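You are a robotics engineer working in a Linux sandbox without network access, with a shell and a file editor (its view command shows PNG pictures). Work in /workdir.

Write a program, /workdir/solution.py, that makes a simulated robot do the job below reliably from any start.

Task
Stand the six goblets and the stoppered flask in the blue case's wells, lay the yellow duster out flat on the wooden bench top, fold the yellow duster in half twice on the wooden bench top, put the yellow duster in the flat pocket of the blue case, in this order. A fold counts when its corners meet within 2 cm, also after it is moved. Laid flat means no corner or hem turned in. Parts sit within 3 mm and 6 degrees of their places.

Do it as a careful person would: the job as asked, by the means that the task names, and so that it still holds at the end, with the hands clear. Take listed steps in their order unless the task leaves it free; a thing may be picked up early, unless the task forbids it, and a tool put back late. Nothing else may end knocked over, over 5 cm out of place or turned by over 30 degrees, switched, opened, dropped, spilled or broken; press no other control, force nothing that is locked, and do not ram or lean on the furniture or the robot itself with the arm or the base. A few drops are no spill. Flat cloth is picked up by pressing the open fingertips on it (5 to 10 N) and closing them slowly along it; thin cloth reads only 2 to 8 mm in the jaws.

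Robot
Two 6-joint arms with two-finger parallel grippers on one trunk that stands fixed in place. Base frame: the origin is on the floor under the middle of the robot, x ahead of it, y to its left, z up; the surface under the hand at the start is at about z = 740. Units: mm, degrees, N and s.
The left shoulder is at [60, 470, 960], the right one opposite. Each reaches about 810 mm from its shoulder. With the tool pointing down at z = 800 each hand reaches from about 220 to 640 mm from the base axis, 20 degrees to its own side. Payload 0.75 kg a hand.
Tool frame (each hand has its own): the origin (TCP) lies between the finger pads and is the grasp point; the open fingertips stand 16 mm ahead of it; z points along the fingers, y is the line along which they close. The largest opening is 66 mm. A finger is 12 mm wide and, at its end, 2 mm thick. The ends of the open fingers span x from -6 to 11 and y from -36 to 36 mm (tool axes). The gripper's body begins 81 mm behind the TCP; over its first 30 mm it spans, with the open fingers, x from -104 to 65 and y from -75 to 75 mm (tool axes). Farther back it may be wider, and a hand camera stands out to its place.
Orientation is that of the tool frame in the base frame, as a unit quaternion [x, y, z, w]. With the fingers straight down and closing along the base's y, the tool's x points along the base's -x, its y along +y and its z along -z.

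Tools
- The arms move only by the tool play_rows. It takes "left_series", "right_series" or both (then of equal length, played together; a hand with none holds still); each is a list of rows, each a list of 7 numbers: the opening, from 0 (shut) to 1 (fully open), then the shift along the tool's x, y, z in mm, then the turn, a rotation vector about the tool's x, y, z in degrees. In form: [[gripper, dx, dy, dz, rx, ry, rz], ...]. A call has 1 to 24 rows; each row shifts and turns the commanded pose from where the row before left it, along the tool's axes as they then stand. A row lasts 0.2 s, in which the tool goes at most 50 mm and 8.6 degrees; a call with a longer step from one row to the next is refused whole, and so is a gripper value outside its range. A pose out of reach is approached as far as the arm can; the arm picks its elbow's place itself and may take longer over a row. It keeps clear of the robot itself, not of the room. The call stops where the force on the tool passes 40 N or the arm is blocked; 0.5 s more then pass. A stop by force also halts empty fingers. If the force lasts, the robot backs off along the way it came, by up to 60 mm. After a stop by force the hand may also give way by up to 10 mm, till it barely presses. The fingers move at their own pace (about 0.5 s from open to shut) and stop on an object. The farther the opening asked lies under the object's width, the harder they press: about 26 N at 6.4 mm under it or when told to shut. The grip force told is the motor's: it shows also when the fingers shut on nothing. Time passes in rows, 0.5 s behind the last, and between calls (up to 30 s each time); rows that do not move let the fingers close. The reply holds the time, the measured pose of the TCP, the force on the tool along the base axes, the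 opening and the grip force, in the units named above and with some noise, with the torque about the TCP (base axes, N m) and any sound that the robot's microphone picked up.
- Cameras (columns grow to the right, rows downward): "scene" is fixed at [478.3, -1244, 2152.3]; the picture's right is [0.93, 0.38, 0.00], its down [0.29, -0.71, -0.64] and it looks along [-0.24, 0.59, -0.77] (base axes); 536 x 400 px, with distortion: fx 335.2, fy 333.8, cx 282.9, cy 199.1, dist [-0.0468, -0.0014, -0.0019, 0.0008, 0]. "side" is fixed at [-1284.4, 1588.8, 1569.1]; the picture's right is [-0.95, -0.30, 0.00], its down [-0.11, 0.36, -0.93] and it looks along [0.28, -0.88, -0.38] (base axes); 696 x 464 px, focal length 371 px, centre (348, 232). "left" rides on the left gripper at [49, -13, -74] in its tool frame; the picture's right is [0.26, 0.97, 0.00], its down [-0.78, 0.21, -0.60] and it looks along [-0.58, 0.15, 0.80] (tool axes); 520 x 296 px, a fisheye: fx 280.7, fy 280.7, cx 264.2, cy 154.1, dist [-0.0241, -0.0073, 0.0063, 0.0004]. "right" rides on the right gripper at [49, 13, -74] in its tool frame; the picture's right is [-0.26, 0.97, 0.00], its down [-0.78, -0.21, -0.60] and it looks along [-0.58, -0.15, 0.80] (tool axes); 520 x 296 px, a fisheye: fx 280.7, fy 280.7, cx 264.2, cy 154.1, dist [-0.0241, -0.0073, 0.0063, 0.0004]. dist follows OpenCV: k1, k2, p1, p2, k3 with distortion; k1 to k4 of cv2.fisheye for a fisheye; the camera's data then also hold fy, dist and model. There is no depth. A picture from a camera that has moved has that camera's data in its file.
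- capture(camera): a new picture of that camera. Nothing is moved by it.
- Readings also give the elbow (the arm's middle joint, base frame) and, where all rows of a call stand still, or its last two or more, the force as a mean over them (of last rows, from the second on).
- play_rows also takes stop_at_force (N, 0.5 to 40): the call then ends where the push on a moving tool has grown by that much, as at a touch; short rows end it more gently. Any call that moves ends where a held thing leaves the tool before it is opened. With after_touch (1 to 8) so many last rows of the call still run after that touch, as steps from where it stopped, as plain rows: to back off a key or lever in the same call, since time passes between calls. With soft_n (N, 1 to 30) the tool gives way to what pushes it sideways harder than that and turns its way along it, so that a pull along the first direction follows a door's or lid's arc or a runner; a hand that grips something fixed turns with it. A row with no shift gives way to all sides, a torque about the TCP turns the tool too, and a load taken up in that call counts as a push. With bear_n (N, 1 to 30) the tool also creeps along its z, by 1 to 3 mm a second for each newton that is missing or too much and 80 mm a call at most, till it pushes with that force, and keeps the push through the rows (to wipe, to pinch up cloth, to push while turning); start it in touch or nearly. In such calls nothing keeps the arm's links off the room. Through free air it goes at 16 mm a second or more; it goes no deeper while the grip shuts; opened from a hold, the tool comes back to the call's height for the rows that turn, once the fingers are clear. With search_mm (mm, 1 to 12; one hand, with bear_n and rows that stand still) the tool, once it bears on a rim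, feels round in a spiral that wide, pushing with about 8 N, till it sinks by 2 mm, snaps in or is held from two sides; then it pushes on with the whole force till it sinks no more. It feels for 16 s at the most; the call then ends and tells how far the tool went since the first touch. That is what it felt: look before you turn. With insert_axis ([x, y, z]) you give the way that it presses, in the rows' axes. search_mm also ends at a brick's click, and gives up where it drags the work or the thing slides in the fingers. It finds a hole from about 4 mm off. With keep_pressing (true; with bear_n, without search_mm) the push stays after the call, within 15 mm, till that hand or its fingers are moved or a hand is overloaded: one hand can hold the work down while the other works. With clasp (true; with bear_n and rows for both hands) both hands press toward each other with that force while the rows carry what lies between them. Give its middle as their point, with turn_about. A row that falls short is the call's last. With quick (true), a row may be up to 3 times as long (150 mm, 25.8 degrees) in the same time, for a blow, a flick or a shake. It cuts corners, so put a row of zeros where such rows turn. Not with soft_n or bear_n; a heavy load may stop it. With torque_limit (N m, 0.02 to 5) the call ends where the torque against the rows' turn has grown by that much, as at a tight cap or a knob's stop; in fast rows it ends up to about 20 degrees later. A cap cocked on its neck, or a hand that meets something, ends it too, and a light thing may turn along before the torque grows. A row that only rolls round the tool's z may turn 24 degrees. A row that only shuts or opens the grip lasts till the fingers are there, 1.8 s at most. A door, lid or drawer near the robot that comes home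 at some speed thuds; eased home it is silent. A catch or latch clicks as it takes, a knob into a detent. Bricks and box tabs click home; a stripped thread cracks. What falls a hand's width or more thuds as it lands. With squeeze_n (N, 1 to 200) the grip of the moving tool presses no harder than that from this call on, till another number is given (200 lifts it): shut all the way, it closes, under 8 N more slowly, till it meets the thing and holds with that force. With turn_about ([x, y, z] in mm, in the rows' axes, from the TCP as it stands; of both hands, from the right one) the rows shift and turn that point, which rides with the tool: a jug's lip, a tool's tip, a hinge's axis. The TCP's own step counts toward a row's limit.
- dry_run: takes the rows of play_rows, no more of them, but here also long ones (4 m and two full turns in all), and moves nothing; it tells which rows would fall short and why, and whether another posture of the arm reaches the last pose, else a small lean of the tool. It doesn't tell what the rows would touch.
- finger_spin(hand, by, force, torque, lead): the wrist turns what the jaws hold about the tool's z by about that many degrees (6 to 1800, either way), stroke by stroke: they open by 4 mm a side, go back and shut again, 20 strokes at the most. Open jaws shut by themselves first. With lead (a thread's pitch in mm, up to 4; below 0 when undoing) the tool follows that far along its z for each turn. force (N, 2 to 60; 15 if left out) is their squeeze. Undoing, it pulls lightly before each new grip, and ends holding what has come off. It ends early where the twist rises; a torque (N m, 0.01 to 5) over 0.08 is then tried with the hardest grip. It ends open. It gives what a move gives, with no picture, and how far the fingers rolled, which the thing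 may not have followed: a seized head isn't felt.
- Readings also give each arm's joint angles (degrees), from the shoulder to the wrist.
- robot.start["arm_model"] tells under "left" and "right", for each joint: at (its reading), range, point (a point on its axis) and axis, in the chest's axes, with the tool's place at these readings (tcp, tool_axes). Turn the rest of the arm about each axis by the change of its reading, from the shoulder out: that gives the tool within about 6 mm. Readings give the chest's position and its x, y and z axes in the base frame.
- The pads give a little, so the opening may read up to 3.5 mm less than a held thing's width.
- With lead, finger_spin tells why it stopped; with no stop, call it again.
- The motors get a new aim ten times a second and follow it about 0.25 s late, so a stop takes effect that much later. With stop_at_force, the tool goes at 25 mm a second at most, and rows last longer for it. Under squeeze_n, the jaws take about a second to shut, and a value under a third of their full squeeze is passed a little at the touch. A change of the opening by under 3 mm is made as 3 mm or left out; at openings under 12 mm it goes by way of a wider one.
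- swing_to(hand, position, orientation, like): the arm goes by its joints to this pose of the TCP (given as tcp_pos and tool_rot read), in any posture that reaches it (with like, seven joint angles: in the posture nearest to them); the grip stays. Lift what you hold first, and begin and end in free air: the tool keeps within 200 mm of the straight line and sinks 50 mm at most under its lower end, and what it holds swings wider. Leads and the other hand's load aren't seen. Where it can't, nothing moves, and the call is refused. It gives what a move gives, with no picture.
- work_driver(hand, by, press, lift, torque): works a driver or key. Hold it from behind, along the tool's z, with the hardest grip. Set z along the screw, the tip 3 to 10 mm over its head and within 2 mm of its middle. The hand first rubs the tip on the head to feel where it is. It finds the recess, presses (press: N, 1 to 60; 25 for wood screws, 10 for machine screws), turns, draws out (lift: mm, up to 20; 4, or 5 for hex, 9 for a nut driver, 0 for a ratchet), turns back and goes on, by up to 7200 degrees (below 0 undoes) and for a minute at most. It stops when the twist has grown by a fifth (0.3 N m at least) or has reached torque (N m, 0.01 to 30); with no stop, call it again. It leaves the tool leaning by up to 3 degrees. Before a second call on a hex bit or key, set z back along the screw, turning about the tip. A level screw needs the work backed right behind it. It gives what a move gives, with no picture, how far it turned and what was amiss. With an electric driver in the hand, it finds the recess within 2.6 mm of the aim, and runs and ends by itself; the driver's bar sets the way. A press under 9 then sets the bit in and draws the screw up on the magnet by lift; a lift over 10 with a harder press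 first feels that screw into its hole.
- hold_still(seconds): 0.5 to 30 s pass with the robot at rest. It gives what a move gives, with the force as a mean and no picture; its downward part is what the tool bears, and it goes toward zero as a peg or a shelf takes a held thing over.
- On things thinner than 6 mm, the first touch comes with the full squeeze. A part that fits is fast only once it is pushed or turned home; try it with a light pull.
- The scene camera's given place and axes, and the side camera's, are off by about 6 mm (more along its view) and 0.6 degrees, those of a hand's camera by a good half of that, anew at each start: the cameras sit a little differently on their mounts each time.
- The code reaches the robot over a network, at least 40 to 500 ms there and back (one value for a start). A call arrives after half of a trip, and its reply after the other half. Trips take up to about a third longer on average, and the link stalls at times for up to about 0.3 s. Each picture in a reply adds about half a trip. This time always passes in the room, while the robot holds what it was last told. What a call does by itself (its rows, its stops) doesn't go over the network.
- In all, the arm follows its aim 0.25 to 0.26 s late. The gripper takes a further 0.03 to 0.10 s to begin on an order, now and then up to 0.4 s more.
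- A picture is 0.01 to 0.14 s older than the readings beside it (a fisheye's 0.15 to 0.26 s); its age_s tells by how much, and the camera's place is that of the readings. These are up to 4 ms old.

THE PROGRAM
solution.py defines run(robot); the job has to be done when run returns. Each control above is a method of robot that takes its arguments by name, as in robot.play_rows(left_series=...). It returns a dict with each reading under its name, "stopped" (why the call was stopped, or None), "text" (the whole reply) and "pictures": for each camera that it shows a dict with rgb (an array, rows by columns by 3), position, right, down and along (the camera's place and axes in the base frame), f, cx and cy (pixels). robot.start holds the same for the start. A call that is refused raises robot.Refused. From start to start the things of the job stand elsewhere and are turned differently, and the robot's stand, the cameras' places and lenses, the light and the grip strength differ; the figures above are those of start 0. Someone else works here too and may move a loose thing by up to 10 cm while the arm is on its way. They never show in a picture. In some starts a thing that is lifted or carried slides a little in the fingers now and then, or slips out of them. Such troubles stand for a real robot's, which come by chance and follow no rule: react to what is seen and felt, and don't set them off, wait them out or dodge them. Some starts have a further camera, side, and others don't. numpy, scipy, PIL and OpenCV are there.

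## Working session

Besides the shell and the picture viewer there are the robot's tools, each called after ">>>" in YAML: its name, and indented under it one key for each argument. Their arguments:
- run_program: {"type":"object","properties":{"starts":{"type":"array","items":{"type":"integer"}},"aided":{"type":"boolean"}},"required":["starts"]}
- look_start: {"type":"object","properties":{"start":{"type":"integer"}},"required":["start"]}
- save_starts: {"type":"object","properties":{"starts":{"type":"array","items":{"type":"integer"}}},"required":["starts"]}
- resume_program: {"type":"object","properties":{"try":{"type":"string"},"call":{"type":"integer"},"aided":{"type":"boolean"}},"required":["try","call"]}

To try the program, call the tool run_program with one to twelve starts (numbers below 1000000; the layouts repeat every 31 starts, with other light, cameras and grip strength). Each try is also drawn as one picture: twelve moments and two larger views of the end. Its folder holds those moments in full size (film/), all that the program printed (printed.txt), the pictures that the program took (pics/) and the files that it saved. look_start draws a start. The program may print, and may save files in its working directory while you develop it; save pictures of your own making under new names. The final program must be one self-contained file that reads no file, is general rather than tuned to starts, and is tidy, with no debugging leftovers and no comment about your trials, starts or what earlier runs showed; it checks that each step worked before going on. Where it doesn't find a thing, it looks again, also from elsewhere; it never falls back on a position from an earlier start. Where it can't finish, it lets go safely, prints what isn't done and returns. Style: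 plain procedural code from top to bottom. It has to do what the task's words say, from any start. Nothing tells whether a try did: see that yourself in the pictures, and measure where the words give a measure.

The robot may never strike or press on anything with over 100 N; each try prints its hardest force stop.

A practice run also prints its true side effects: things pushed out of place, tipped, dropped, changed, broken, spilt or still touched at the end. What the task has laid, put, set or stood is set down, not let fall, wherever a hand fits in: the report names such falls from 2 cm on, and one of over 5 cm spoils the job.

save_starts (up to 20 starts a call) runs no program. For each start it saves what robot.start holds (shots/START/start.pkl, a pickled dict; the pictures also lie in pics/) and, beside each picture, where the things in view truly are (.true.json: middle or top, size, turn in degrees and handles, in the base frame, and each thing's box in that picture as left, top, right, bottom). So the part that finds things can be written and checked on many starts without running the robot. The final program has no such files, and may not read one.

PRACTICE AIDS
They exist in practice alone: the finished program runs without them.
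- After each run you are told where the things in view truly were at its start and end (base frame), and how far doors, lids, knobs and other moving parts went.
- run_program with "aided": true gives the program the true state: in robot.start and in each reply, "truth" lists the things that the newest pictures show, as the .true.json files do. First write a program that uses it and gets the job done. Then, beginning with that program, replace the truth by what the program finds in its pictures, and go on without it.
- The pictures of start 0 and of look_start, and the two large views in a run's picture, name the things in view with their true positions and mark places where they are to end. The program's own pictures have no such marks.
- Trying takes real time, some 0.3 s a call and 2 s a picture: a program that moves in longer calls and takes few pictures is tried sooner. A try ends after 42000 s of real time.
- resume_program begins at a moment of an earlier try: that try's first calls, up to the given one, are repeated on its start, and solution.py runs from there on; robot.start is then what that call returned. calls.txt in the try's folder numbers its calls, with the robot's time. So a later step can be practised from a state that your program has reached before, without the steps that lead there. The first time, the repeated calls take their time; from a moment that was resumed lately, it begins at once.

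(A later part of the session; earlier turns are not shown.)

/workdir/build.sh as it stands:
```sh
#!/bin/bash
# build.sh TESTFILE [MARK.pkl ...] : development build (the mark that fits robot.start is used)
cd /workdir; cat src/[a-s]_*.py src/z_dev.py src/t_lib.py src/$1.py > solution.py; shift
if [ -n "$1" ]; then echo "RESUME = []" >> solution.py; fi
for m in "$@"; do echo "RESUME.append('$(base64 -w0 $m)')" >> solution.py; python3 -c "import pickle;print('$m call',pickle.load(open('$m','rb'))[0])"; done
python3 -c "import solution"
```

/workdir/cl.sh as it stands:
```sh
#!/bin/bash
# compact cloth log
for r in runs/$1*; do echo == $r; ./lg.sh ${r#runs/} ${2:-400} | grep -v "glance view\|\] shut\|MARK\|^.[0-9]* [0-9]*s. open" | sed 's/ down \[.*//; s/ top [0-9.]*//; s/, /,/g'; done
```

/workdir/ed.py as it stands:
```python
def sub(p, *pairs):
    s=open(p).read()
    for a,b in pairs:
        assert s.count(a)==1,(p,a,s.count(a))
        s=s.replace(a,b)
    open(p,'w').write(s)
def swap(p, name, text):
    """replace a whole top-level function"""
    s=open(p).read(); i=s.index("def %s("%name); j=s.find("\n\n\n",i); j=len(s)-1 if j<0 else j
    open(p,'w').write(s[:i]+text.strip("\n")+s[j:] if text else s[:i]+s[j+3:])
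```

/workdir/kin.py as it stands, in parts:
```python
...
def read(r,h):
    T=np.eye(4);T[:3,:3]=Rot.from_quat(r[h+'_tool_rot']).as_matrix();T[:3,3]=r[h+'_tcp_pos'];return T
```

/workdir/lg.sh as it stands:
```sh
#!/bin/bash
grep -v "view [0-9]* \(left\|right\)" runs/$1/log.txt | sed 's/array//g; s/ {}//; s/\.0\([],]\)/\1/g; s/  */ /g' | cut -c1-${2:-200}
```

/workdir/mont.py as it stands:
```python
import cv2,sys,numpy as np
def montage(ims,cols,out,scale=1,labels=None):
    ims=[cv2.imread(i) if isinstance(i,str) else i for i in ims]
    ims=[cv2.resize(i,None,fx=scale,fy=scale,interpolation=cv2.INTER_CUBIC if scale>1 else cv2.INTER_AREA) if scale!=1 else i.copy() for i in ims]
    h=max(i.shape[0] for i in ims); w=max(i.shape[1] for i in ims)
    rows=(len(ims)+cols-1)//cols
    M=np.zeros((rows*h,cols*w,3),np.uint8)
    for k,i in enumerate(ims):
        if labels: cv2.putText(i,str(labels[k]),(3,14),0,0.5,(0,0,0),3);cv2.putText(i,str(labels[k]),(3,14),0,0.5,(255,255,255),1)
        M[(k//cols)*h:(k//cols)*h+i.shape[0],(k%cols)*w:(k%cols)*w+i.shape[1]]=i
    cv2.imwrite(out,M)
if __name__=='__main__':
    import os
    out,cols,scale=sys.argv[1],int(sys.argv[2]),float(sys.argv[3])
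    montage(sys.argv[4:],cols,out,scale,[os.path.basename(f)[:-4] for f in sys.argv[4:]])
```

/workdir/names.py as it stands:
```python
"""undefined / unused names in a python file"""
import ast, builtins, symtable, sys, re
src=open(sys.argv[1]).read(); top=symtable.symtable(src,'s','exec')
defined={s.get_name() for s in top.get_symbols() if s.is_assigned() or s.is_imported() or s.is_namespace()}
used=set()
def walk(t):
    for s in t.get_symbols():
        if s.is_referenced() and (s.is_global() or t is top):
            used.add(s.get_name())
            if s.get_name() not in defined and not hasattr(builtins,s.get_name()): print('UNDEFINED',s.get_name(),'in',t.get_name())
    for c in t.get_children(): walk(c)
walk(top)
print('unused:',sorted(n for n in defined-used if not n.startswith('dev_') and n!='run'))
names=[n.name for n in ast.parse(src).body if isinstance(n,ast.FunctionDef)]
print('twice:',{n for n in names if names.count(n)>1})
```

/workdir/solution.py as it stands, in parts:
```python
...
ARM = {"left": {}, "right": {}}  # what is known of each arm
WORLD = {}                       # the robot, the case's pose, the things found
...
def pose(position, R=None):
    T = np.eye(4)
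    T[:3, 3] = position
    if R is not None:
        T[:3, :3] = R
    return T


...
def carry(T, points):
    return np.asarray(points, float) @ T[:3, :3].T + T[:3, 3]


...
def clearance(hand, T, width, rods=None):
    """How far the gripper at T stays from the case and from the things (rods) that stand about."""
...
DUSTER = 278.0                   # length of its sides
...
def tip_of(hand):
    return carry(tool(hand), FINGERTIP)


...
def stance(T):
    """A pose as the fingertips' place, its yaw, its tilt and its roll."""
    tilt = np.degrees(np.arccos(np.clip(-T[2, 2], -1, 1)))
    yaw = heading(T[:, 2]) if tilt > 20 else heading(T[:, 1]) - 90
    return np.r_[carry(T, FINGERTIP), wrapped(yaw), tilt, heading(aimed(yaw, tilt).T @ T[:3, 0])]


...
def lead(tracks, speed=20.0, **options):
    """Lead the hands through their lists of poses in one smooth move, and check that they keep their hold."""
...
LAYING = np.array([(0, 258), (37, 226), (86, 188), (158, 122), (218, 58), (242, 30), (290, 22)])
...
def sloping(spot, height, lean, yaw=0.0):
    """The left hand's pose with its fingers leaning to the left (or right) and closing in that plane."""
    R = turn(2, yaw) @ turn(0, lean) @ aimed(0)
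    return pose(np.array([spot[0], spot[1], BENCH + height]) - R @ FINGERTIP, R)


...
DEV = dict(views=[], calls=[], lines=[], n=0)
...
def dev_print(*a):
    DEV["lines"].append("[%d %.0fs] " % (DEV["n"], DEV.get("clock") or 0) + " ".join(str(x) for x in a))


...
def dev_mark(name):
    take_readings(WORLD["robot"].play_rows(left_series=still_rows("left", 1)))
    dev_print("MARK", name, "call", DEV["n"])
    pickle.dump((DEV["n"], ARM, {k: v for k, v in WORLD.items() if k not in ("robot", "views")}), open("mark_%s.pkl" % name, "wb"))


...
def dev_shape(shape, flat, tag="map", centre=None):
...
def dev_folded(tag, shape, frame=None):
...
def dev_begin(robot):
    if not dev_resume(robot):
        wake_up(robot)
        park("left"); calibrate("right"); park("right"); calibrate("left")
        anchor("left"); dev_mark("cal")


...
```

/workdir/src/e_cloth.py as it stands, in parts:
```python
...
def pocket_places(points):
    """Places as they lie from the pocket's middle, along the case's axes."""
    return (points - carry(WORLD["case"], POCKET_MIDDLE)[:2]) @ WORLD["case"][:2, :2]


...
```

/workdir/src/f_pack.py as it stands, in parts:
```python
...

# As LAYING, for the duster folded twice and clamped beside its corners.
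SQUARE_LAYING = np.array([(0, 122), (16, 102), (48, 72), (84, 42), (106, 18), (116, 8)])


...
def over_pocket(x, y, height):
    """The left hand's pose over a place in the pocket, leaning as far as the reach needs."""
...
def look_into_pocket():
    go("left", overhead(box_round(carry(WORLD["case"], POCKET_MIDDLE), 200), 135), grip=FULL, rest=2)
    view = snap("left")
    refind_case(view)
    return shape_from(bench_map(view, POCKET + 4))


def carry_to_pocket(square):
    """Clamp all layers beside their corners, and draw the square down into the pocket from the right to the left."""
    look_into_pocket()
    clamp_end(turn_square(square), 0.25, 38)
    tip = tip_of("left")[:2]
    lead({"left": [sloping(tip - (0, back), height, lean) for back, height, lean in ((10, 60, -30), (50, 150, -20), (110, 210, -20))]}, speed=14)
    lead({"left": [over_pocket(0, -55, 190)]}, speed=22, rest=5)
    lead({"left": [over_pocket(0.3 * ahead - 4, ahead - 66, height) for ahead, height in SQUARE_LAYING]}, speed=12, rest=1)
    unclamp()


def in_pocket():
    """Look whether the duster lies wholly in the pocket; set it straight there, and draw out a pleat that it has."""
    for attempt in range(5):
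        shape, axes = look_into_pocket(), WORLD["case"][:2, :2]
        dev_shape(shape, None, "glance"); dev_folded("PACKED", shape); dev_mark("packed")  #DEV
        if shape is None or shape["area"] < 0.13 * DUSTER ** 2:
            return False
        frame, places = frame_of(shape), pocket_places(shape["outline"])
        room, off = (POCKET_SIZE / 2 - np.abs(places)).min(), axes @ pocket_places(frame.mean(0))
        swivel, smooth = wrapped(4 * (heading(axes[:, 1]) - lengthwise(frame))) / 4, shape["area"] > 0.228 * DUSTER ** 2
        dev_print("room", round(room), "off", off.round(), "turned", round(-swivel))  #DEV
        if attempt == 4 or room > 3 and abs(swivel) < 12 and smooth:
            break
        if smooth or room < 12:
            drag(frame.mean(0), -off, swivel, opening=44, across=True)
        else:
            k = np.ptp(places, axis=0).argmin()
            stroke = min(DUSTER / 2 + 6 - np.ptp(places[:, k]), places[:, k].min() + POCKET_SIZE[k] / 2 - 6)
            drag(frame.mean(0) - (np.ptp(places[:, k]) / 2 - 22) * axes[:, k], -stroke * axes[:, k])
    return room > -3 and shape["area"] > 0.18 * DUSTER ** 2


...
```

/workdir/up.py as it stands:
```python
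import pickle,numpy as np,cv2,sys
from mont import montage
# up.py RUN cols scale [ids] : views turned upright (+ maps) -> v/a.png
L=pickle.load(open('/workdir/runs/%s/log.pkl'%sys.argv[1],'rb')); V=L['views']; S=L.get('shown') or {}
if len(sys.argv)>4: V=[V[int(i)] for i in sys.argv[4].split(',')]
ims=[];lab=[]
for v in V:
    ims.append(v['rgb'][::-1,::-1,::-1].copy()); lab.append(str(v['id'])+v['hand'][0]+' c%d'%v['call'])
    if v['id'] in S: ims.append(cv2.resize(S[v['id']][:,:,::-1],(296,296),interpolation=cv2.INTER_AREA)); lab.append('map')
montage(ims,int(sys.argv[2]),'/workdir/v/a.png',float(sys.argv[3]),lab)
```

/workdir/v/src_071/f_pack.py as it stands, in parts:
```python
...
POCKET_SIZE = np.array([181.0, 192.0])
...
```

>>> resume_program:
  try: "072_start3"
  call: 548
  aided: true

```text
start 3: the program ran to its end; ended at 1383 s after 25 calls; force stops 0; side effects: none; picture: runs/073_start3/film.png
truly, at the start (base frame, mm): small goblet middle [522.0, -309.0, 782.0], turned 81.0 degrees; small goblet middle [310.0, -241.0, 782.0], turned -147.0 degrees; small goblet middle [375.0, -161.0, 782.0], turned -26.0 degrees; small goblet middle [423.0, -244.0, 782.0], turned -159.0 degrees; small goblet middle [484.0, -172.0, 782.0], turned -30.0 degrees; small goblet middle [450.0, -302.0, 782.0], turned -76.0 degrees; engraved flask middle [555.0, -175.0, 805.0], turned -90.0 degrees; flask stopper middle [511.0, -257.0, 771.0], turned 36.0 degrees; yellow duster middle [518.0, 335.0, 757.0], its own corners [[425.0, 293.0, 741.0], [437.0, 372.0, 741.0], [604.0, 340.0, 741.0], [515.0, 242.0, 741.0]], 29% lying open; wooden bench top top [630.0, 110.0, 740.0], turned 90.0 degrees; flat pocket of the blue case top [384.0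, -17.0, 756.0], turned 90.0 degrees; goblet set board middle [445.0, -110.0, 753.0], turned -90.0 degrees; blue presentation case middle [445.0, -17.0, 767.0], turned -90.0 degrees
truly, at the end (base frame, mm): small goblet middle [522.0, -309.0, 782.0], turned 81.0 degrees; small goblet middle [310.0, -241.0, 782.0], turned -147.0 degrees; small goblet middle [375.0, -161.0, 782.0], turned -26.0 degrees; small goblet middle [423.0, -244.0, 782.0], turned -159.0 degrees; small goblet middle [484.0, -172.0, 782.0], turned -30.0 degrees; small goblet middle [450.0, -302.0, 782.0], turned -76.0 degrees; engraved flask middle [555.0, -175.0, 805.0], turned -90.0 degrees; flask stopper middle [511.0, -257.0, 771.0], turned 36.0 degrees; yellow duster middle [373.0, -11.0, 763.0], its own corners [[405.0, 66.0, 762.0], [410.0, 69.0, 760.0], [426.0, 57.0, 761.0], [430.0, 59.0, 758.0]], 24% lying open; wooden bench top top [630.0, 110.0, 740.0], turned 90.0 degrees; flat pocket of the blue case top [384.0, -17.0, 756.0], turned 90.0 degrees; blue presentation case middle [445.0, -17.0, 767.0], turned -90.0 degrees; goblet set board middle [445.0, -110.0, 753.0], turned -90.0 degrees
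truly, parts that move: brown carton left bottom flap turns from 90 (shut) to 0 (open) degrees: 0 at the start, 0 to 0 on the way, 0 at the end; brown carton front bottom flap turns from 90 (shut) to 0 (open) degrees: 0 at the start, 0 to 0 on the way, 0 at the end
```

```bash
cd /workdir && ./cl.sh 073 | cut -c1-200 | grep -v "map view\| then "
```

```text
== runs/073_start3
[564 1329s] case 0 fits 344 moved [-3.9 -0.7 0.2] camera [ 0. -0. 0.9 -0.1 -0.2 0. ]
[564 1329s] PACKED area 15419 sides [112,137,108,138] dents [6,2,2,1] open 0.21 corners [[437,53,762],[444,58,762],[437,54,760],[440,55,758]] APART [2,4,5,6,8,9]
[565 1331s] room 17 off [12. 4.] turned 4
[569 1343s] drag [351. -17.] [-23. 0.] 0 miss [ 9.2 0.9 -6. -1.2 -0.8 0.8] [ 10.1 -14.4 1.7]
[575 1355s] case 1 fits 343 moved [-3.9 -0.9 0.2] camera [-0. 0. 1.2 -0.1 -0.2 -0. ]
[575 1355s] PACKED area 16728 sides [120,147,124,127] dents [7,3,12,1] open 0.22 corners [[417,58,763],[421,62,762],[429,53,760],[433,54,758]] APART [5,6,12,13,15,17]
[576 1357s] room 13 off [-4. 4.] turned 5
[580 1369s] drag [328. -17.] [-10. 0.] 0 miss [ 9.2 -0.8 -6.5 -0.9 -1.1 0.6] [ 11. -14.2 1.4]
[586 1381s] case 2 fits 345 moved [-4. -0.8 0.2] camera [ 0. -0. 1. -0.1 -0.2 0. ]
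[586 1381s] PACKED area 17644 sides [125,152,131,126] dents [8,3,15,2] open 0.24 corners [[403,63,762],[408,65,760],[424,53,761],[428,55,758]] APART [5,6,20,22,23,26]
[587 1383s] room 6 off [-10. 4.] turned 8
[587 1383s] in pocket True
[587 1383s] real time 129
```

```bash
cd /workdir; python3 - <<'EOF'
from ed import sub, swap
swap('src/f_pack.py', 'in_pocket', '''def in_pocket():
    """Look whether the duster lies wholly in the pocket."""
    shape = look_into_pocket()
    dev_shape(shape, None, "glance"); dev_folded("PACKED", shape); dev_mark("packed")  #DEV
    dev_print("room", shape and np.r_[POCKET_SIZE / 2 + pocket_places(shape["outline"]).min(0), POCKET_SIZE / 2 - pocket_places(shape["outline"]).max(0)].round())  #DEV
    return (shape is not None and shape["area"] > 0.19 * DUSTER ** 2
            and np.all(np.abs(pocket_places(shape["outline"])) < POCKET_SIZE / 2 + 3))
''')
sub('src/f_pack.py', ('''# As LAYING, for the duster folded twice and clamped beside its corners.
SQUARE_LAYING = np.array([(0, 122), (16, 102), (48, 72), (84, 42), (106, 18), (116, 8)])
''', '''# The way of the clamp beside the corners, from the pocket's middle. Its last stroke draws out a lengthwise pleat.
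INTO_POCKET = [(-16, -66, 122), (-12, -50, 102), (-5, -18, 72), (3, 18, 42), (8, 40, 18), (12, 48, 9), (40, 50, 9)]
'''),
('''    lead({"left": [over_pocket(0, -55, 190)]}, speed=22, rest=5)
    lead({"left": [over_pocket(0.3 * ahead - 4, ahead - 66, height) for ahead, height in SQUARE_LAYING]}, speed=12, rest=1)
''', '''    lead({"left": [over_pocket(-10, -55, 190)]}, speed=22, rest=5)
    lead({"left": [over_pocket(*station) for station in INTO_POCKET]}, speed=12, rest=1)
'''),
('def carry_to_pocket(square):', 'def carry_to_pocket(square):'))
s = open('src/f_pack.py').read()
s = s.replace('''    tip = tip_of("left")[:2]
    lead({"left": [sloping(tip - (0, back)''', '''    lay_in_pocket()


def lay_in_pocket():
    """Lift the clamped square and draw it down into the pocket from the right to the left."""
    tip = tip_of("left")[:2]
    lead({"left": [sloping(tip - (0, back)''').replace('"""Clamp all layers beside their corners, and draw the square down into the pocket from the right to the left."""', '"""Clamp all layers of the square beside their corners, and bring it to the pocket."""')
open('src/f_pack.py', 'w').write(s)
EOF
cat > src/t_pack.py <<'EOF'


def main(robot):
    dev_begin(robot)
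    ARM["left"]["grip"] = 0.0
    lay_in_pocket()
    dev_print("in pocket", in_pocket())
EOF
./build.sh t_pack runs/072_start3/mark_atend4.pkl; python3 names.py solution.py; sed -n '535,538p' runs/072_start3/calls.txt; python3 - <<'EOF'
import sys; sys.path.insert(0,'/workdir')
import numpy as np, solution as S
for h in S.ARM: S.ARM[h].update(errors=np.zeros(22), q=np.array([0,0,90,0,90,0.]))
for by in (-210,-160,-110):
    S.WORLD['case']=S.pose([445,by+93,0]); S.WORLD['board']=S.WORLD['case']
    S.WORLD["rods"] = [(S.carry(S.WORLD["case"], (x, y, S.POCKET)), S.carry(S.WORLD["case"], (x, y, 885 if r > 20 else 830)), r + 3) for x, y, r in S.WELLS]
    out=[]
    for st in [(-10,-55,190)]+S.INTO_POCKET:
        T=S.over_pocket(*st); out.append(None if T is None else (round(S.stance(T)[4]), round(S.clearance('left',T,16))))
    print(by,out)
EOF
```

```text
runs/072_start3/mark_atend4.pkl call 547
unused: ['JOB', 'gripper_body']
twice: {'run'}
535 1285.0 s play_rows
536 1288.2 s play_rows
537 1288.7 s capture
538 1293.9 s play_rows
-210 [(52, 134), (50, 75), (44, 70), (34, 64), (24, 38), (20, 15), (20, 6), (24, 5)]
-160 [(36, 156), (34, 89), (30, 77), (20, 64), (20, 39), (20, 15), (20, 6), (20, 6)]
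-110 [(24, 157), (20, 101), (20, 83), (20, 64), (20, 39), (20, 15), (20, 6), (20, 6)]
```

>>> resume_program:
  try: "072_start3"
  call: 537
  aided: true

```text
start 3: the program ran to its end; ended at 1330 s after 13 calls; force stops 0; side effects: none; picture: runs/074_start3/film.png
truly, at the start (base frame, mm): small goblet middle [522.0, -309.0, 782.0], turned 81.0 degrees; small goblet middle [310.0, -241.0, 782.0], turned -147.0 degrees; small goblet middle [375.0, -161.0, 782.0], turned -26.0 degrees; small goblet middle [423.0, -244.0, 782.0], turned -159.0 degrees; small goblet middle [484.0, -172.0, 782.0], turned -30.0 degrees; small goblet middle [450.0, -302.0, 782.0], turned -76.0 degrees; engraved flask middle [555.0, -175.0, 805.0], turned -90.0 degrees; flask stopper middle [511.0, -257.0, 771.0], turned 36.0 degrees; yellow duster middle [518.0, 335.0, 757.0], its own corners [[425.0, 293.0, 741.0], [437.0, 372.0, 741.0], [604.0, 340.0, 741.0], [515.0, 242.0, 741.0]], 29% lying open; wooden bench top top [630.0, 110.0, 740.0], turned 90.0 degrees; flat pocket of the blue case top [384.0, -17.0, 756.0], turned 90.0 degrees; goblet set board middle [445.0, -110.0, 753.0], turned -90.0 degrees; blue presentation case middle [445.0, -17.0, 767.0], turned -90.0 degrees
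truly, at the end (base frame, mm): small goblet middle [522.0, -309.0, 782.0], turned 81.0 degrees; small goblet middle [310.0, -241.0, 782.0], turned -147.0 degrees; small goblet middle [375.0, -161.0, 782.0], turned -26.0 degrees; small goblet middle [423.0, -244.0, 782.0], turned -159.0 degrees; small goblet middle [484.0, -172.0, 782.0], turned -30.0 degrees; small goblet middle [450.0, -302.0, 782.0], turned -76.0 degrees; engraved flask middle [555.0, -175.0, 805.0], turned -90.0 degrees; flask stopper middle [511.0, -257.0, 771.0], turned 36.0 degrees; yellow duster middle [396.0, -2.0, 765.0], its own corners [[454.0, 56.0, 763.0], [461.0, 60.0, 762.0], [453.0, 59.0, 759.0], [455.0, 59.0, 758.0]], 22% lying open; wooden bench top top [630.0, 110.0, 740.0], turned 90.0 degrees; flat pocket of the blue case top [385.0, -17.0, 756.0], turned 90.0 degrees; blue presentation case middle [445.0, -17.0, 767.0], turned -90.0 degrees; goblet set board middle [445.0, -110.0, 753.0], turned -90.0 degrees
truly, parts that move: brown carton left bottom flap turns from 90 (shut) to 0 (open) degrees: 0 at the start, 0 to 0 on the way, 0 at the end; brown carton front bottom flap turns from 90 (shut) to 0 (open) degrees: 0 at the start, 0 to 0 on the way, 0 at the end
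```

```bash
cd /workdir && ./cl.sh 074 | cut -c1-200 | grep -v "map view\| then "; python3 up.py 074_start3 2 1.3 0
```

```text
== runs/074_start3
[559 1328s] case 0 fits 341 moved [-3.6 -0.9 0.2] camera [ 0. 0. 1. -0.1 -0.2 0. ]
[559 1328s] PACKED area 16124 sides [129,137,102,139] dents [7,3,0,2] open 0.22 corners [[452,52,763],[459,56,762],[451,55,759],[453,55,758]] APART [2,5,6,7,8,9]
[560 1330s] room [28. 38. 13. 7.]
[560 1330s] in pocket True
[560 1330s] real time 144
```

View /workdir/v/a.png

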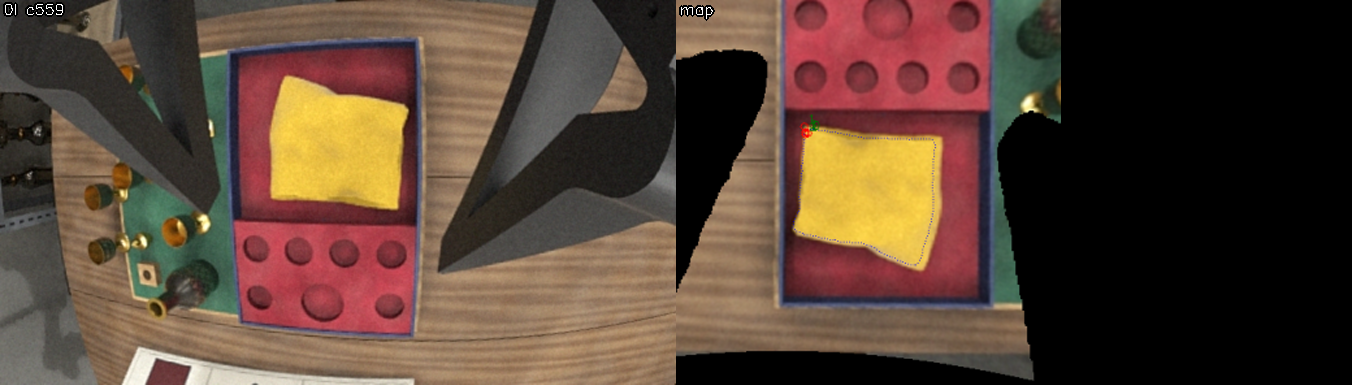

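```bash
cd /workdir; sed -i 's/(3, 18, 42), (8, 40, 18), (12, 48, 9), (40, 50, 9)\]/(3, 15, 42), (8, 36, 18), (12, 44, 9), (37, 45, 9)]/' src/f_pack.py && ./build.sh t_full && python3 names.py solution.py
```

```text
unused: ['gripper_body']
twice: {'run'}
```

>>> run_program:
  starts: [1,20,22]
  aided: true

```text
start 1: the program ran to its end; ended at 926 s after 495 calls; force stops 0; side effects: none; picture: runs/075_start1/film.png
truly, at the start (base frame, mm): small goblet middle [306.0, -279.0, 782.0], turned 85.0 degrees; small goblet middle [332.0, -335.0, 782.0], turned 36.0 degrees; small goblet middle [401.0, -325.0, 782.0], turned -32.0 degrees; small goblet middle [515.0, -308.0, 782.0], turned -166.0 degrees; small goblet middle [401.0, -255.0, 782.0], turned -5.0 degrees; small goblet middle [467.0, -230.0, 782.0], turned 77.0 degrees; engraved flask middle [555.0, -225.0, 805.0], turned -90.0 degrees; flask stopper middle [560.0, -310.0, 773.0], turned -90.0 degrees; yellow duster middle [497.0, 329.0, 756.0], its own corners [[417.0, 279.0, 741.0], [420.0, 354.0, 750.0], [600.0, 387.0, 741.0], [507.0, 237.0, 747.0]], 28% lying open; wooden bench top top [630.0, 60.0, 740.0], turned 90.0 degrees; flat pocket of the blue case top [384.0, -67.0, 756.0], turned 90.0 degrees; goblet set board middle [445.0, -160.0, 753.0], turned -90.0 degrees; blue presentation case middle [445.0, -67.0, 767.0], turned -90.0 degrees
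truly, at the end (base frame, mm): small goblet middle [503.0, -94.0, 798.0], turned 85.0 degrees; small goblet middle [502.0, -143.0, 798.0], turned 12.0 degrees; small goblet middle [560.0, -142.0, 798.0], turned -20.0 degrees; small goblet middle [502.0, 2.0, 798.0], turned -142.0 degrees; small goblet middle [502.0, -47.0, 798.0], turned 20.0 degrees; small goblet middle [560.0, 2.0, 798.0], turned 16.0 degrees; engraved flask middle [560.0, -70.0, 821.0], turned -76.0 degrees; flask stopper middle [449.0, -325.0, 771.0], turned -138.0 degrees; yellow duster middle [371.0, -63.0, 761.0], its own corners [[444.0, -17.0, 763.0], [438.0, -11.0, 758.0], [443.0, -9.0, 759.0], [445.0, -5.0, 763.0]], 25% lying open; wooden bench top top [630.0, 60.0, 740.0], turned 90.0 degrees; flat pocket of the blue case top [381.0, -71.0, 756.0], turned 90.0 degrees; goblet set board middle [445.0, -160.0, 753.0], turned -90.0 degrees
The job is done.

start 20: the program ran to its end; ended at 1298 s after 670 calls; force stops 0; side effects: none; picture: runs/075_start20/film.png
truly, at the start (base frame, mm): small goblet middle [324.0, -252.0, 782.0], turned 72.0 degrees; small goblet middle [294.0, -340.0, 782.0], turned 106.0 degrees; small goblet middle [414.0, -278.0, 782.0], turned -66.0 degrees; small goblet middle [513.0, -285.0, 782.0], turned -3.0 degrees; small goblet middle [460.0, -225.0, 782.0], turned -90.0 degrees; small goblet middle [387.0, -400.0, 756.0], turned 1.0 degrees; engraved flask middle [555.0, -225.0, 805.0], turned -90.0 degrees; flask stopper middle [506.0, -353.0, 771.0], turned -101.0 degrees; yellow duster middle [505.0, 269.0, 759.0], its own corners [[437.0, 207.0, 741.0], [421.0, 284.0, 757.0], [589.0, 306.0, 742.0], [516.0, 193.0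, 741.0]], 24% lying open; wooden bench top top [630.0, 60.0, 740.0], turned 90.0 degrees; flat pocket of the blue case top [384.0, -67.0, 756.0], turned 90.0 degrees; goblet set board middle [445.0, -160.0, 753.0], turned -90.0 degrees; blue presentation case middle [445.0, -67.0, 767.0], turned -90.0 degrees
truly, at the end (base frame, mm): small goblet middle [504.0, -141.0, 798.0], turned 36.0 degrees; small goblet middle [561.0, -141.0, 798.0], turned 106.0 degrees; small goblet middle [504.0, -45.0, 798.0], turned -42.0 degrees; small goblet middle [504.0, 3.0, 798.0], turned 21.0 degrees; small goblet middle [562.0, 3.0, 798.0], turned -127.0 degrees; small goblet middle [504.0, -93.0, 798.0], turned -162.0 degrees; engraved flask middle [562.0, -69.0, 821.0], turned -77.0 degrees; flask stopper middle [562.0, -69.0, 883.0], turned -126.0 degrees; yellow duster middle [376.0, -77.0, 765.0], its own corners [[455.0, -62.0, 759.0], [429.0, -16.0, 758.0], [448.0, -13.0, 758.0], [444.0, -9.0, 762.0]], 25% lying open; wooden bench top top [630.0, 60.0, 740.0], turned 90.0 degrees; flat pocket of the blue case top [383.0, -69.0, 756.0], turned 90.0 degrees; goblet set board middle [445.0, -160.0, 753.0], turned -90.0 degrees
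The job is done.

start 22: the program ran to its end; ended at 1656 s after 777 calls; force stops 0; side effects: none; picture: runs/075_start22/film.png
truly, at the start (base frame, mm): small goblet middle [320.0, -275.0, 782.0], turned -90.0 degrees; small goblet middle [355.0, -349.0, 782.0], turned -94.0 degrees; small goblet middle [428.0, -297.0, 782.0], turned 174.0 degrees; small goblet middle [543.0, -328.0, 782.0], turned -130.0 degrees; small goblet middle [584.0, -267.0, 782.0], turned -166.0 degrees; small goblet middle [465.0, -380.0, 782.0], turned -97.0 degrees; engraved flask middle [525.0, -264.0, 805.0], turned -180.0 degrees; flask stopper middle [524.0, -396.0, 771.0], turned -174.0 degrees; yellow duster middle [566.0, 228.0, 757.0], its own corners [[506.0, 159.0, 741.0], [489.0, 231.0, 760.0], [641.0, 290.0, 741.0], [592.0, 130.0, 747.0]], 31% lying open; wooden bench top top [630.0, 10.0, 740.0], turned 90.0 degrees; flat pocket of the blue case top [385.0, -117.0, 756.0], turned 90.0 degrees; goblet set board middle [445.0, -210.0, 753.0], turned -90.0 degrees; blue presentation case middle [445.0, -117.0, 767.0], turned -90.0 degrees
truly, at the end (base frame, mm): small goblet middle [500.0, -193.0, 798.0], turned -5.0 degrees; small goblet middle [501.0, -145.0, 798.0], turned -46.0 degrees; small goblet middle [502.0, -49.0, 798.0], turned -174.0 degrees; small goblet middle [559.0, -49.0, 798.0], turned -154.0 degrees; small goblet middle [502.0, -97.0, 798.0], turned -118.0 degrees; small goblet middle [559.0, -193.0, 798.0], turned -84.0 degrees; engraved flask middle [559.0, -121.0, 821.0], turned -166.0 degrees; flask stopper middle [559.0, -121.0, 882.0], turned -152.0 degrees; yellow duster middle [317.0, 84.0, 762.0], its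 own corners [[264.0, 134.0, 752.0], [275.0, 69.0, 743.0], [389.0, 16.0, 750.0], [331.0, 15.0, 760.0]], 18% lying open; wooden bench top top [630.0, 10.0, 740.0], turned 90.0 degrees; flat pocket of the blue case top [380.0, -120.0, 756.0], turned 90.0 degrees; goblet set board middle [445.0, -210.0, 753.0], turned -90.0 degrees; blue presentation case middle [441.0, -121.0, 767.0], turned -90.0 degrees
The duster is begun again: the corners do not meet after the first fold.
The duster is begun again: the hanging duster's lowest corner was missed.
The duster is begun again: no two neighbouring corners were found.
                        ^^^^^^^^^^^^^^^^^^^^^^^^^^^^^^^
SystemError: dev budget
```

```bash
cd /workdir; for r in runs/075_*; do echo $r; grep -h "SET DONE\|SPREAD\|MISHAP\|FLAT\|FOLD\|PACKED\|STOPPED\|NOT CLEAR\|real time\|File\|trouble\|hung\|END" $r/log.txt | sed 's/\.0//g; s/, /,/g' | cut -c1-190; done
```

```text
runs/075_start1
[195 308s] SET DONE
[199 316s] SPREAD
[272 464s] hung open 0.11 top 1096 corners [[336,75,1065],[330,85,867],[335,348,843],[315,335,1058]] sides [198,264,216,261,352,315] {}
[337 603s] FLAT open 0.97 top 748 corners [[239,338,741],[373,108,741],[613,237,741],[472,471,741]] sides [266,272,273,268,387,375] {}
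[388 704s] FOLD1 area 40279 sides [142,289,141,279] dents [1,6,11,4] open 0.52 corners [[398,366,741],[412,92,741],[418,84,741],[411,358,741]] APART [9,15]
[451 824s] FOLD2 area 20473 sides [147,148,143,134] dents [1,6,6,4] open 0.26 corners [[411,411,745],[410,419,741],[417,412,742],[422,412,746]] APART [6,7,9,9,11,14]
[488 913s] PACKED area 19297 sides [143,133,138,140] dents [6,2,2,6] open 0.25 corners [[442,-12,763],[436,-6,758],[441,-4,759],[443,0,763]] APART [5,6,9,10,10,12]
[495 926s] END open 0.25 top 776 corners [[442,-12,763],[436,-6,758],[441,-4,759],[443,0,763]] sides [10,5,6,12,9,10] {}
[495 926s] real time 1833
runs/075_start20
[200 332s] SET DONE
[203 336s] SPREAD
[273 472s] hung open 0.13 top 1091 corners [[360,67,859],[330,78,1067],[306,321,1091],[351,330,825]] sides [210,245,270,265,348,350] {}
[394 738s] SPREAD
[464 874s] hung open 0.16 top 1088 corners [[333,81,1067],[350,103,862],[347,351,844],[307,336,1061]] sides [207,249,221,256,351,309] {}
[525 1010s] FLAT open 0.97 top 761 corners [[219,393,741],[307,143,761],[562,219,745],[472,479,741]] sides [267,267,275,267,385,375] {}
[566 1084s] FOLD1 area 41249 sides [140,292,145,285] dents [1,6,14,4] open 0.52 corners [[389,372,741],[408,98,741],[419,80,741],[424,356,741]] APART [21,38]
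[625 1195s] FOLD2 area 20425 sides [149,146,140,134] dents [1,6,3,10] open 0.26 corners [[406,395,749],[433,424,741],[440,405,741],[445,408,744]] APART [7,20,21,36,41,41]
[663 1285s] PACKED area 19773 sides [133,165,138,128] dents [5,6,10,6] open 0.25 corners [[449,-55,759],[422,-10,758],[441,-6,758],[437,-3,762]] APART [7,17,19,50,53,54]
[670 1298s] END open 0.25 top 790 corners [[449,-55,759],[422,-10,758],[441,-6,758],[437,-3,762]] sides [53,19,7,54,50,17] {}
[670 1298s] real time 2682
runs/075_start22
[233 444s] SET DONE
[236 450s] SPREAD
[305 602s] hung open 0.17 top 1088 corners [[339,16,1076],[322,235,1042],[295,234,860],[343,60,837]] sides [223,184,183,243,311,271] {}
[355 730s] FLAT open 0.97 top 750 corners [[295,-1,741],[260,266,742],[520,312,741],[560,42,742]] sides [269,264,273,268,385,374] {}
[386 797s] FOLD1 area 39949 sides [140,293,140,279] dents [4,9,12,7] open 0.50 corners [[410,20,742],[414,295,741],[405,308,741],[417,35,745]] APART [15,16]
[387 799s] MISHAP the corners do not meet after the first fold
[397 820s] SPREAD
[516 1086s] MISHAP the hanging duster's lowest corner was missed
[530 1119s] SPREAD
[763 1625s] MISHAP no two neighbouring corners were found
[777 1656s] SPREAD
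[777 1656s] File "solution.py",line 2731,in run | File "solution.py",line 2796,in main | File "solution.py",line 2608,in run | File "solution.py",line 1848,in see_to_duster | File "solution.
[777 1656s] real time 4816
```

```bash
cd /workdir; cat ls.sh; awk '/SET DONE/{exit} {print}' runs/075_start1/log.txt | tail -42 | sed 's/\.0//g; s/, /,/g; s/  */ /g' | cut -c1-200; sed -n '/^def found_at/,/^def find_set/p' src/g_set_see.py
```

```text
#!/bin/bash
# compact log of the set phase: places on one line
./lg.sh $1 400 | grep -v "goblet \[.*\] \[\|flask \[.*\] \[\|False\|travel at\|\] case [0-9]\|resting" | awk '/ place /{sub(/^\[[^]]*\] place /,""); sub(/\[.*\]/,"/"); gsub(/ /,""); p=p" "$0; next} {if(p!=""){print "  P"p; p=""} print}' | grep -v "\] at \[\| side " | cut -c1-${2:-170}
[165 261s] travel at 934 rows 1 6 2
[167 263s] case 53 fits 78 moved [-3. -4.6 0.1] camera [-0. 0. 0.5 0. 0. 0. ]
[169 266s] case 54 fits 130 moved [-3. -4.5 0.2] camera [-0.1 -0.3 0.5 -0. 0. -0.1]
[171 268s] case 55 fits 112 moved [-3. -4.5 0.2] camera [ 0.2 0.1 0.2 -0. -0.1 -0.1]
[173 271s] case 56 fits 67 moved [-3.1 -4.5 0.2] camera [ 0.4 -0. -0.2 -0. -0.1 -0. ]
[173 271s] place (118,72) 0.58/0.32 [-0.8 -0.5 -0.5 -2.2 0.6 -0. ] 0.9,2
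[173 271s] place (60,72) 0.57/0.32 [-1.3 -1.4 -0.6 -4. 1.4 -0. ] 1.9,4
[173 271s] place (60,24) 0.55/0.36 [-2.1 -2.7 -0.6 -3.8 4.6 -0. ] 3.4,6
[173 271s] place (118,-72) 0.60/0.44 [-1.6 -0.1 -0.6 0.7 1.7 0. ] 1.6,2
[173 271s] place (60,-24) 0.50/0.28 [-2.9 -2.1 -0.6 -4. 6.2 0. ] 3.6,7
[173 271s] place (60,-72) 0.55/0.31 [-2.1 0.8 -1.2 5.2 4.3 0. ] 2.3,7
[173 271s] place (118,0) 0.84/0.45 [ 0.8 0.2 0.4 -0.7 0.8 0. ] 0.8,1
[173 271s] place mouth 0.37/0.20 [-1.2 -0. 0.1 1.7 -2.2 0. ] 1.2,3
[173 271s] resting stopper [ 565. -308. 760.] 0.63 [ 561.3 -304.2 773.6] [-0,0,1] 0.7
[174 272s] MARK set7 call 174
[174 272s] plan 5.3 ['stopper',(array([ 561.,-304., 786.]),24,20),(array([558.,-65.,895.]),36,20)]
[174 272s] travel at 844 rows 1 11 2
[177 277s] resting stopper [ 561. -304. 773.] 0.8 [ 561.5 -304.2 773.7] [0,0,1] 0.81
[177 277s] take stopper [ 0. -0. 0.2 -0. 0.1 0. ] 0.91
[178 279s] at [ 0.6 -0.3 -0.6 0.1 -0.1 -0.1]
[179 280s] shut 20.5 [ 1.2 0.6 -0. 0.3 -0.4 -0.1]
[179 280s] travel at 821 rows 3 10 2
[181 284s] held [ 0.2 0.5 -2.1 1.3 -0.2 -0. ] 0.38
[181 284s] flask [ 0.5 0.9 0.7 0.1 0. -0. ] 0.84
[181 284s] travel at 862 rows 1 12 5
[183 289s] held [-1.2 0.1 2.1 -0.4 2.2 0. ] 0.35
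[183 289s] side 150 aim [0. 0. 0.] 0 0
[184 292s] down [-2.6 -2.4 0.4] [-0.5 0.3 8.9] 20.5
[186 295s] travel at 841 rows 1 12 2
[188 298s] case 60 fits 86 moved [-2.9 -4.2 0.2] camera [-0. -0. 0.2 -0. 0. -0. ]
[190 301s] case 61 fits 123 moved [-2.9 -4.1 0.2] camera [-0.1 -0.2 0.5 0. 0. -0. ]
[192 303s] case 62 fits 113 moved [-3. -4.2 0.2] camera [ 0.3 0.1 0.2 -0. -0.1 -0.1]
[194 306s] case 63 fits 62 moved [-3.1 -4.2 0.2] camera [ 0.5 0. -0.2 -0. -0.1 -0. ]
[194 306s] place (118,72) 0.57/0.29 [-0.1 -0.9 -1. 0. 3.5 -0. ] 0.9,4
[194 306s] place (60,72) 0.60/0.26 [-1.2 -0.9 -0.8 -3.6 1.4 -0. ] 1.5,4
[194 306s] place (60,24) 0.57/0.32 [-1.6 -2.4 -0.7 -2.6 4.5 -0. ] 2.9,5
[194 306s] place (118,-72) 0.66/0.43 [-1.9 -0.3 -0.4 0.6 2. 0. ] 1.9,2
[194 306s] place (60,-24) 0.56/0.31 [-2.5 -2.2 -0.8 -3.7 5.7 0. ] 3.4,7
[194 306s] place (60,-72) 0.55/0.35 [-2.8 0.4 -0.6 1.3 5.5 0. ] 2.8,6
[194 306s] place (118,0) 0.84/0.45 [ 1. 0.3 0.2 -0.6 0.8 0. ] 1,1
[194 306s] place mouth 0.39/0.20 [-1. -0. -0. 3.3 -2.7 0. ] 1,4
[195 308s] MARK set8 call 195
def found_at(views, kind, place, T):
    """The thing that stands in a place with the pose T, or on its edge; `home` tells whether it sits right."""
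    (low, low_share), (high, high_share) = (fit_thing(views, kind, shifted(T, height * UP), (2, 2, 0.8, 5, 5, 1), 5.0)
                                            for height in (0, 10))
    off = gap(low @ pose(HEIGHT[kind] / 2 * UP), T @ pose(HEIGHT[kind] / 2 * UP))
    felt = place in WORLD["seated"]
    home = low_share > high_share - 0.1 * felt and (felt or length(off[:2]) < 2.5 and length(off[3:5]) < 5)
    dev_print("  place", place, "%.2f/%.2f" % (low_share, high_share), low_share > 0.2 and off.round(1), "%.1f,%.0f" % (length(off[:2]), length(off[3:5])))  #DEV
    if max(low_share, high_share) < (0.3 if felt else 0.38):
        return []
    return [dict(kind=kind, T=T if home else low if low_share > high_share else high, share=1.0, place=place, home=home)]


def find_set(views):
```

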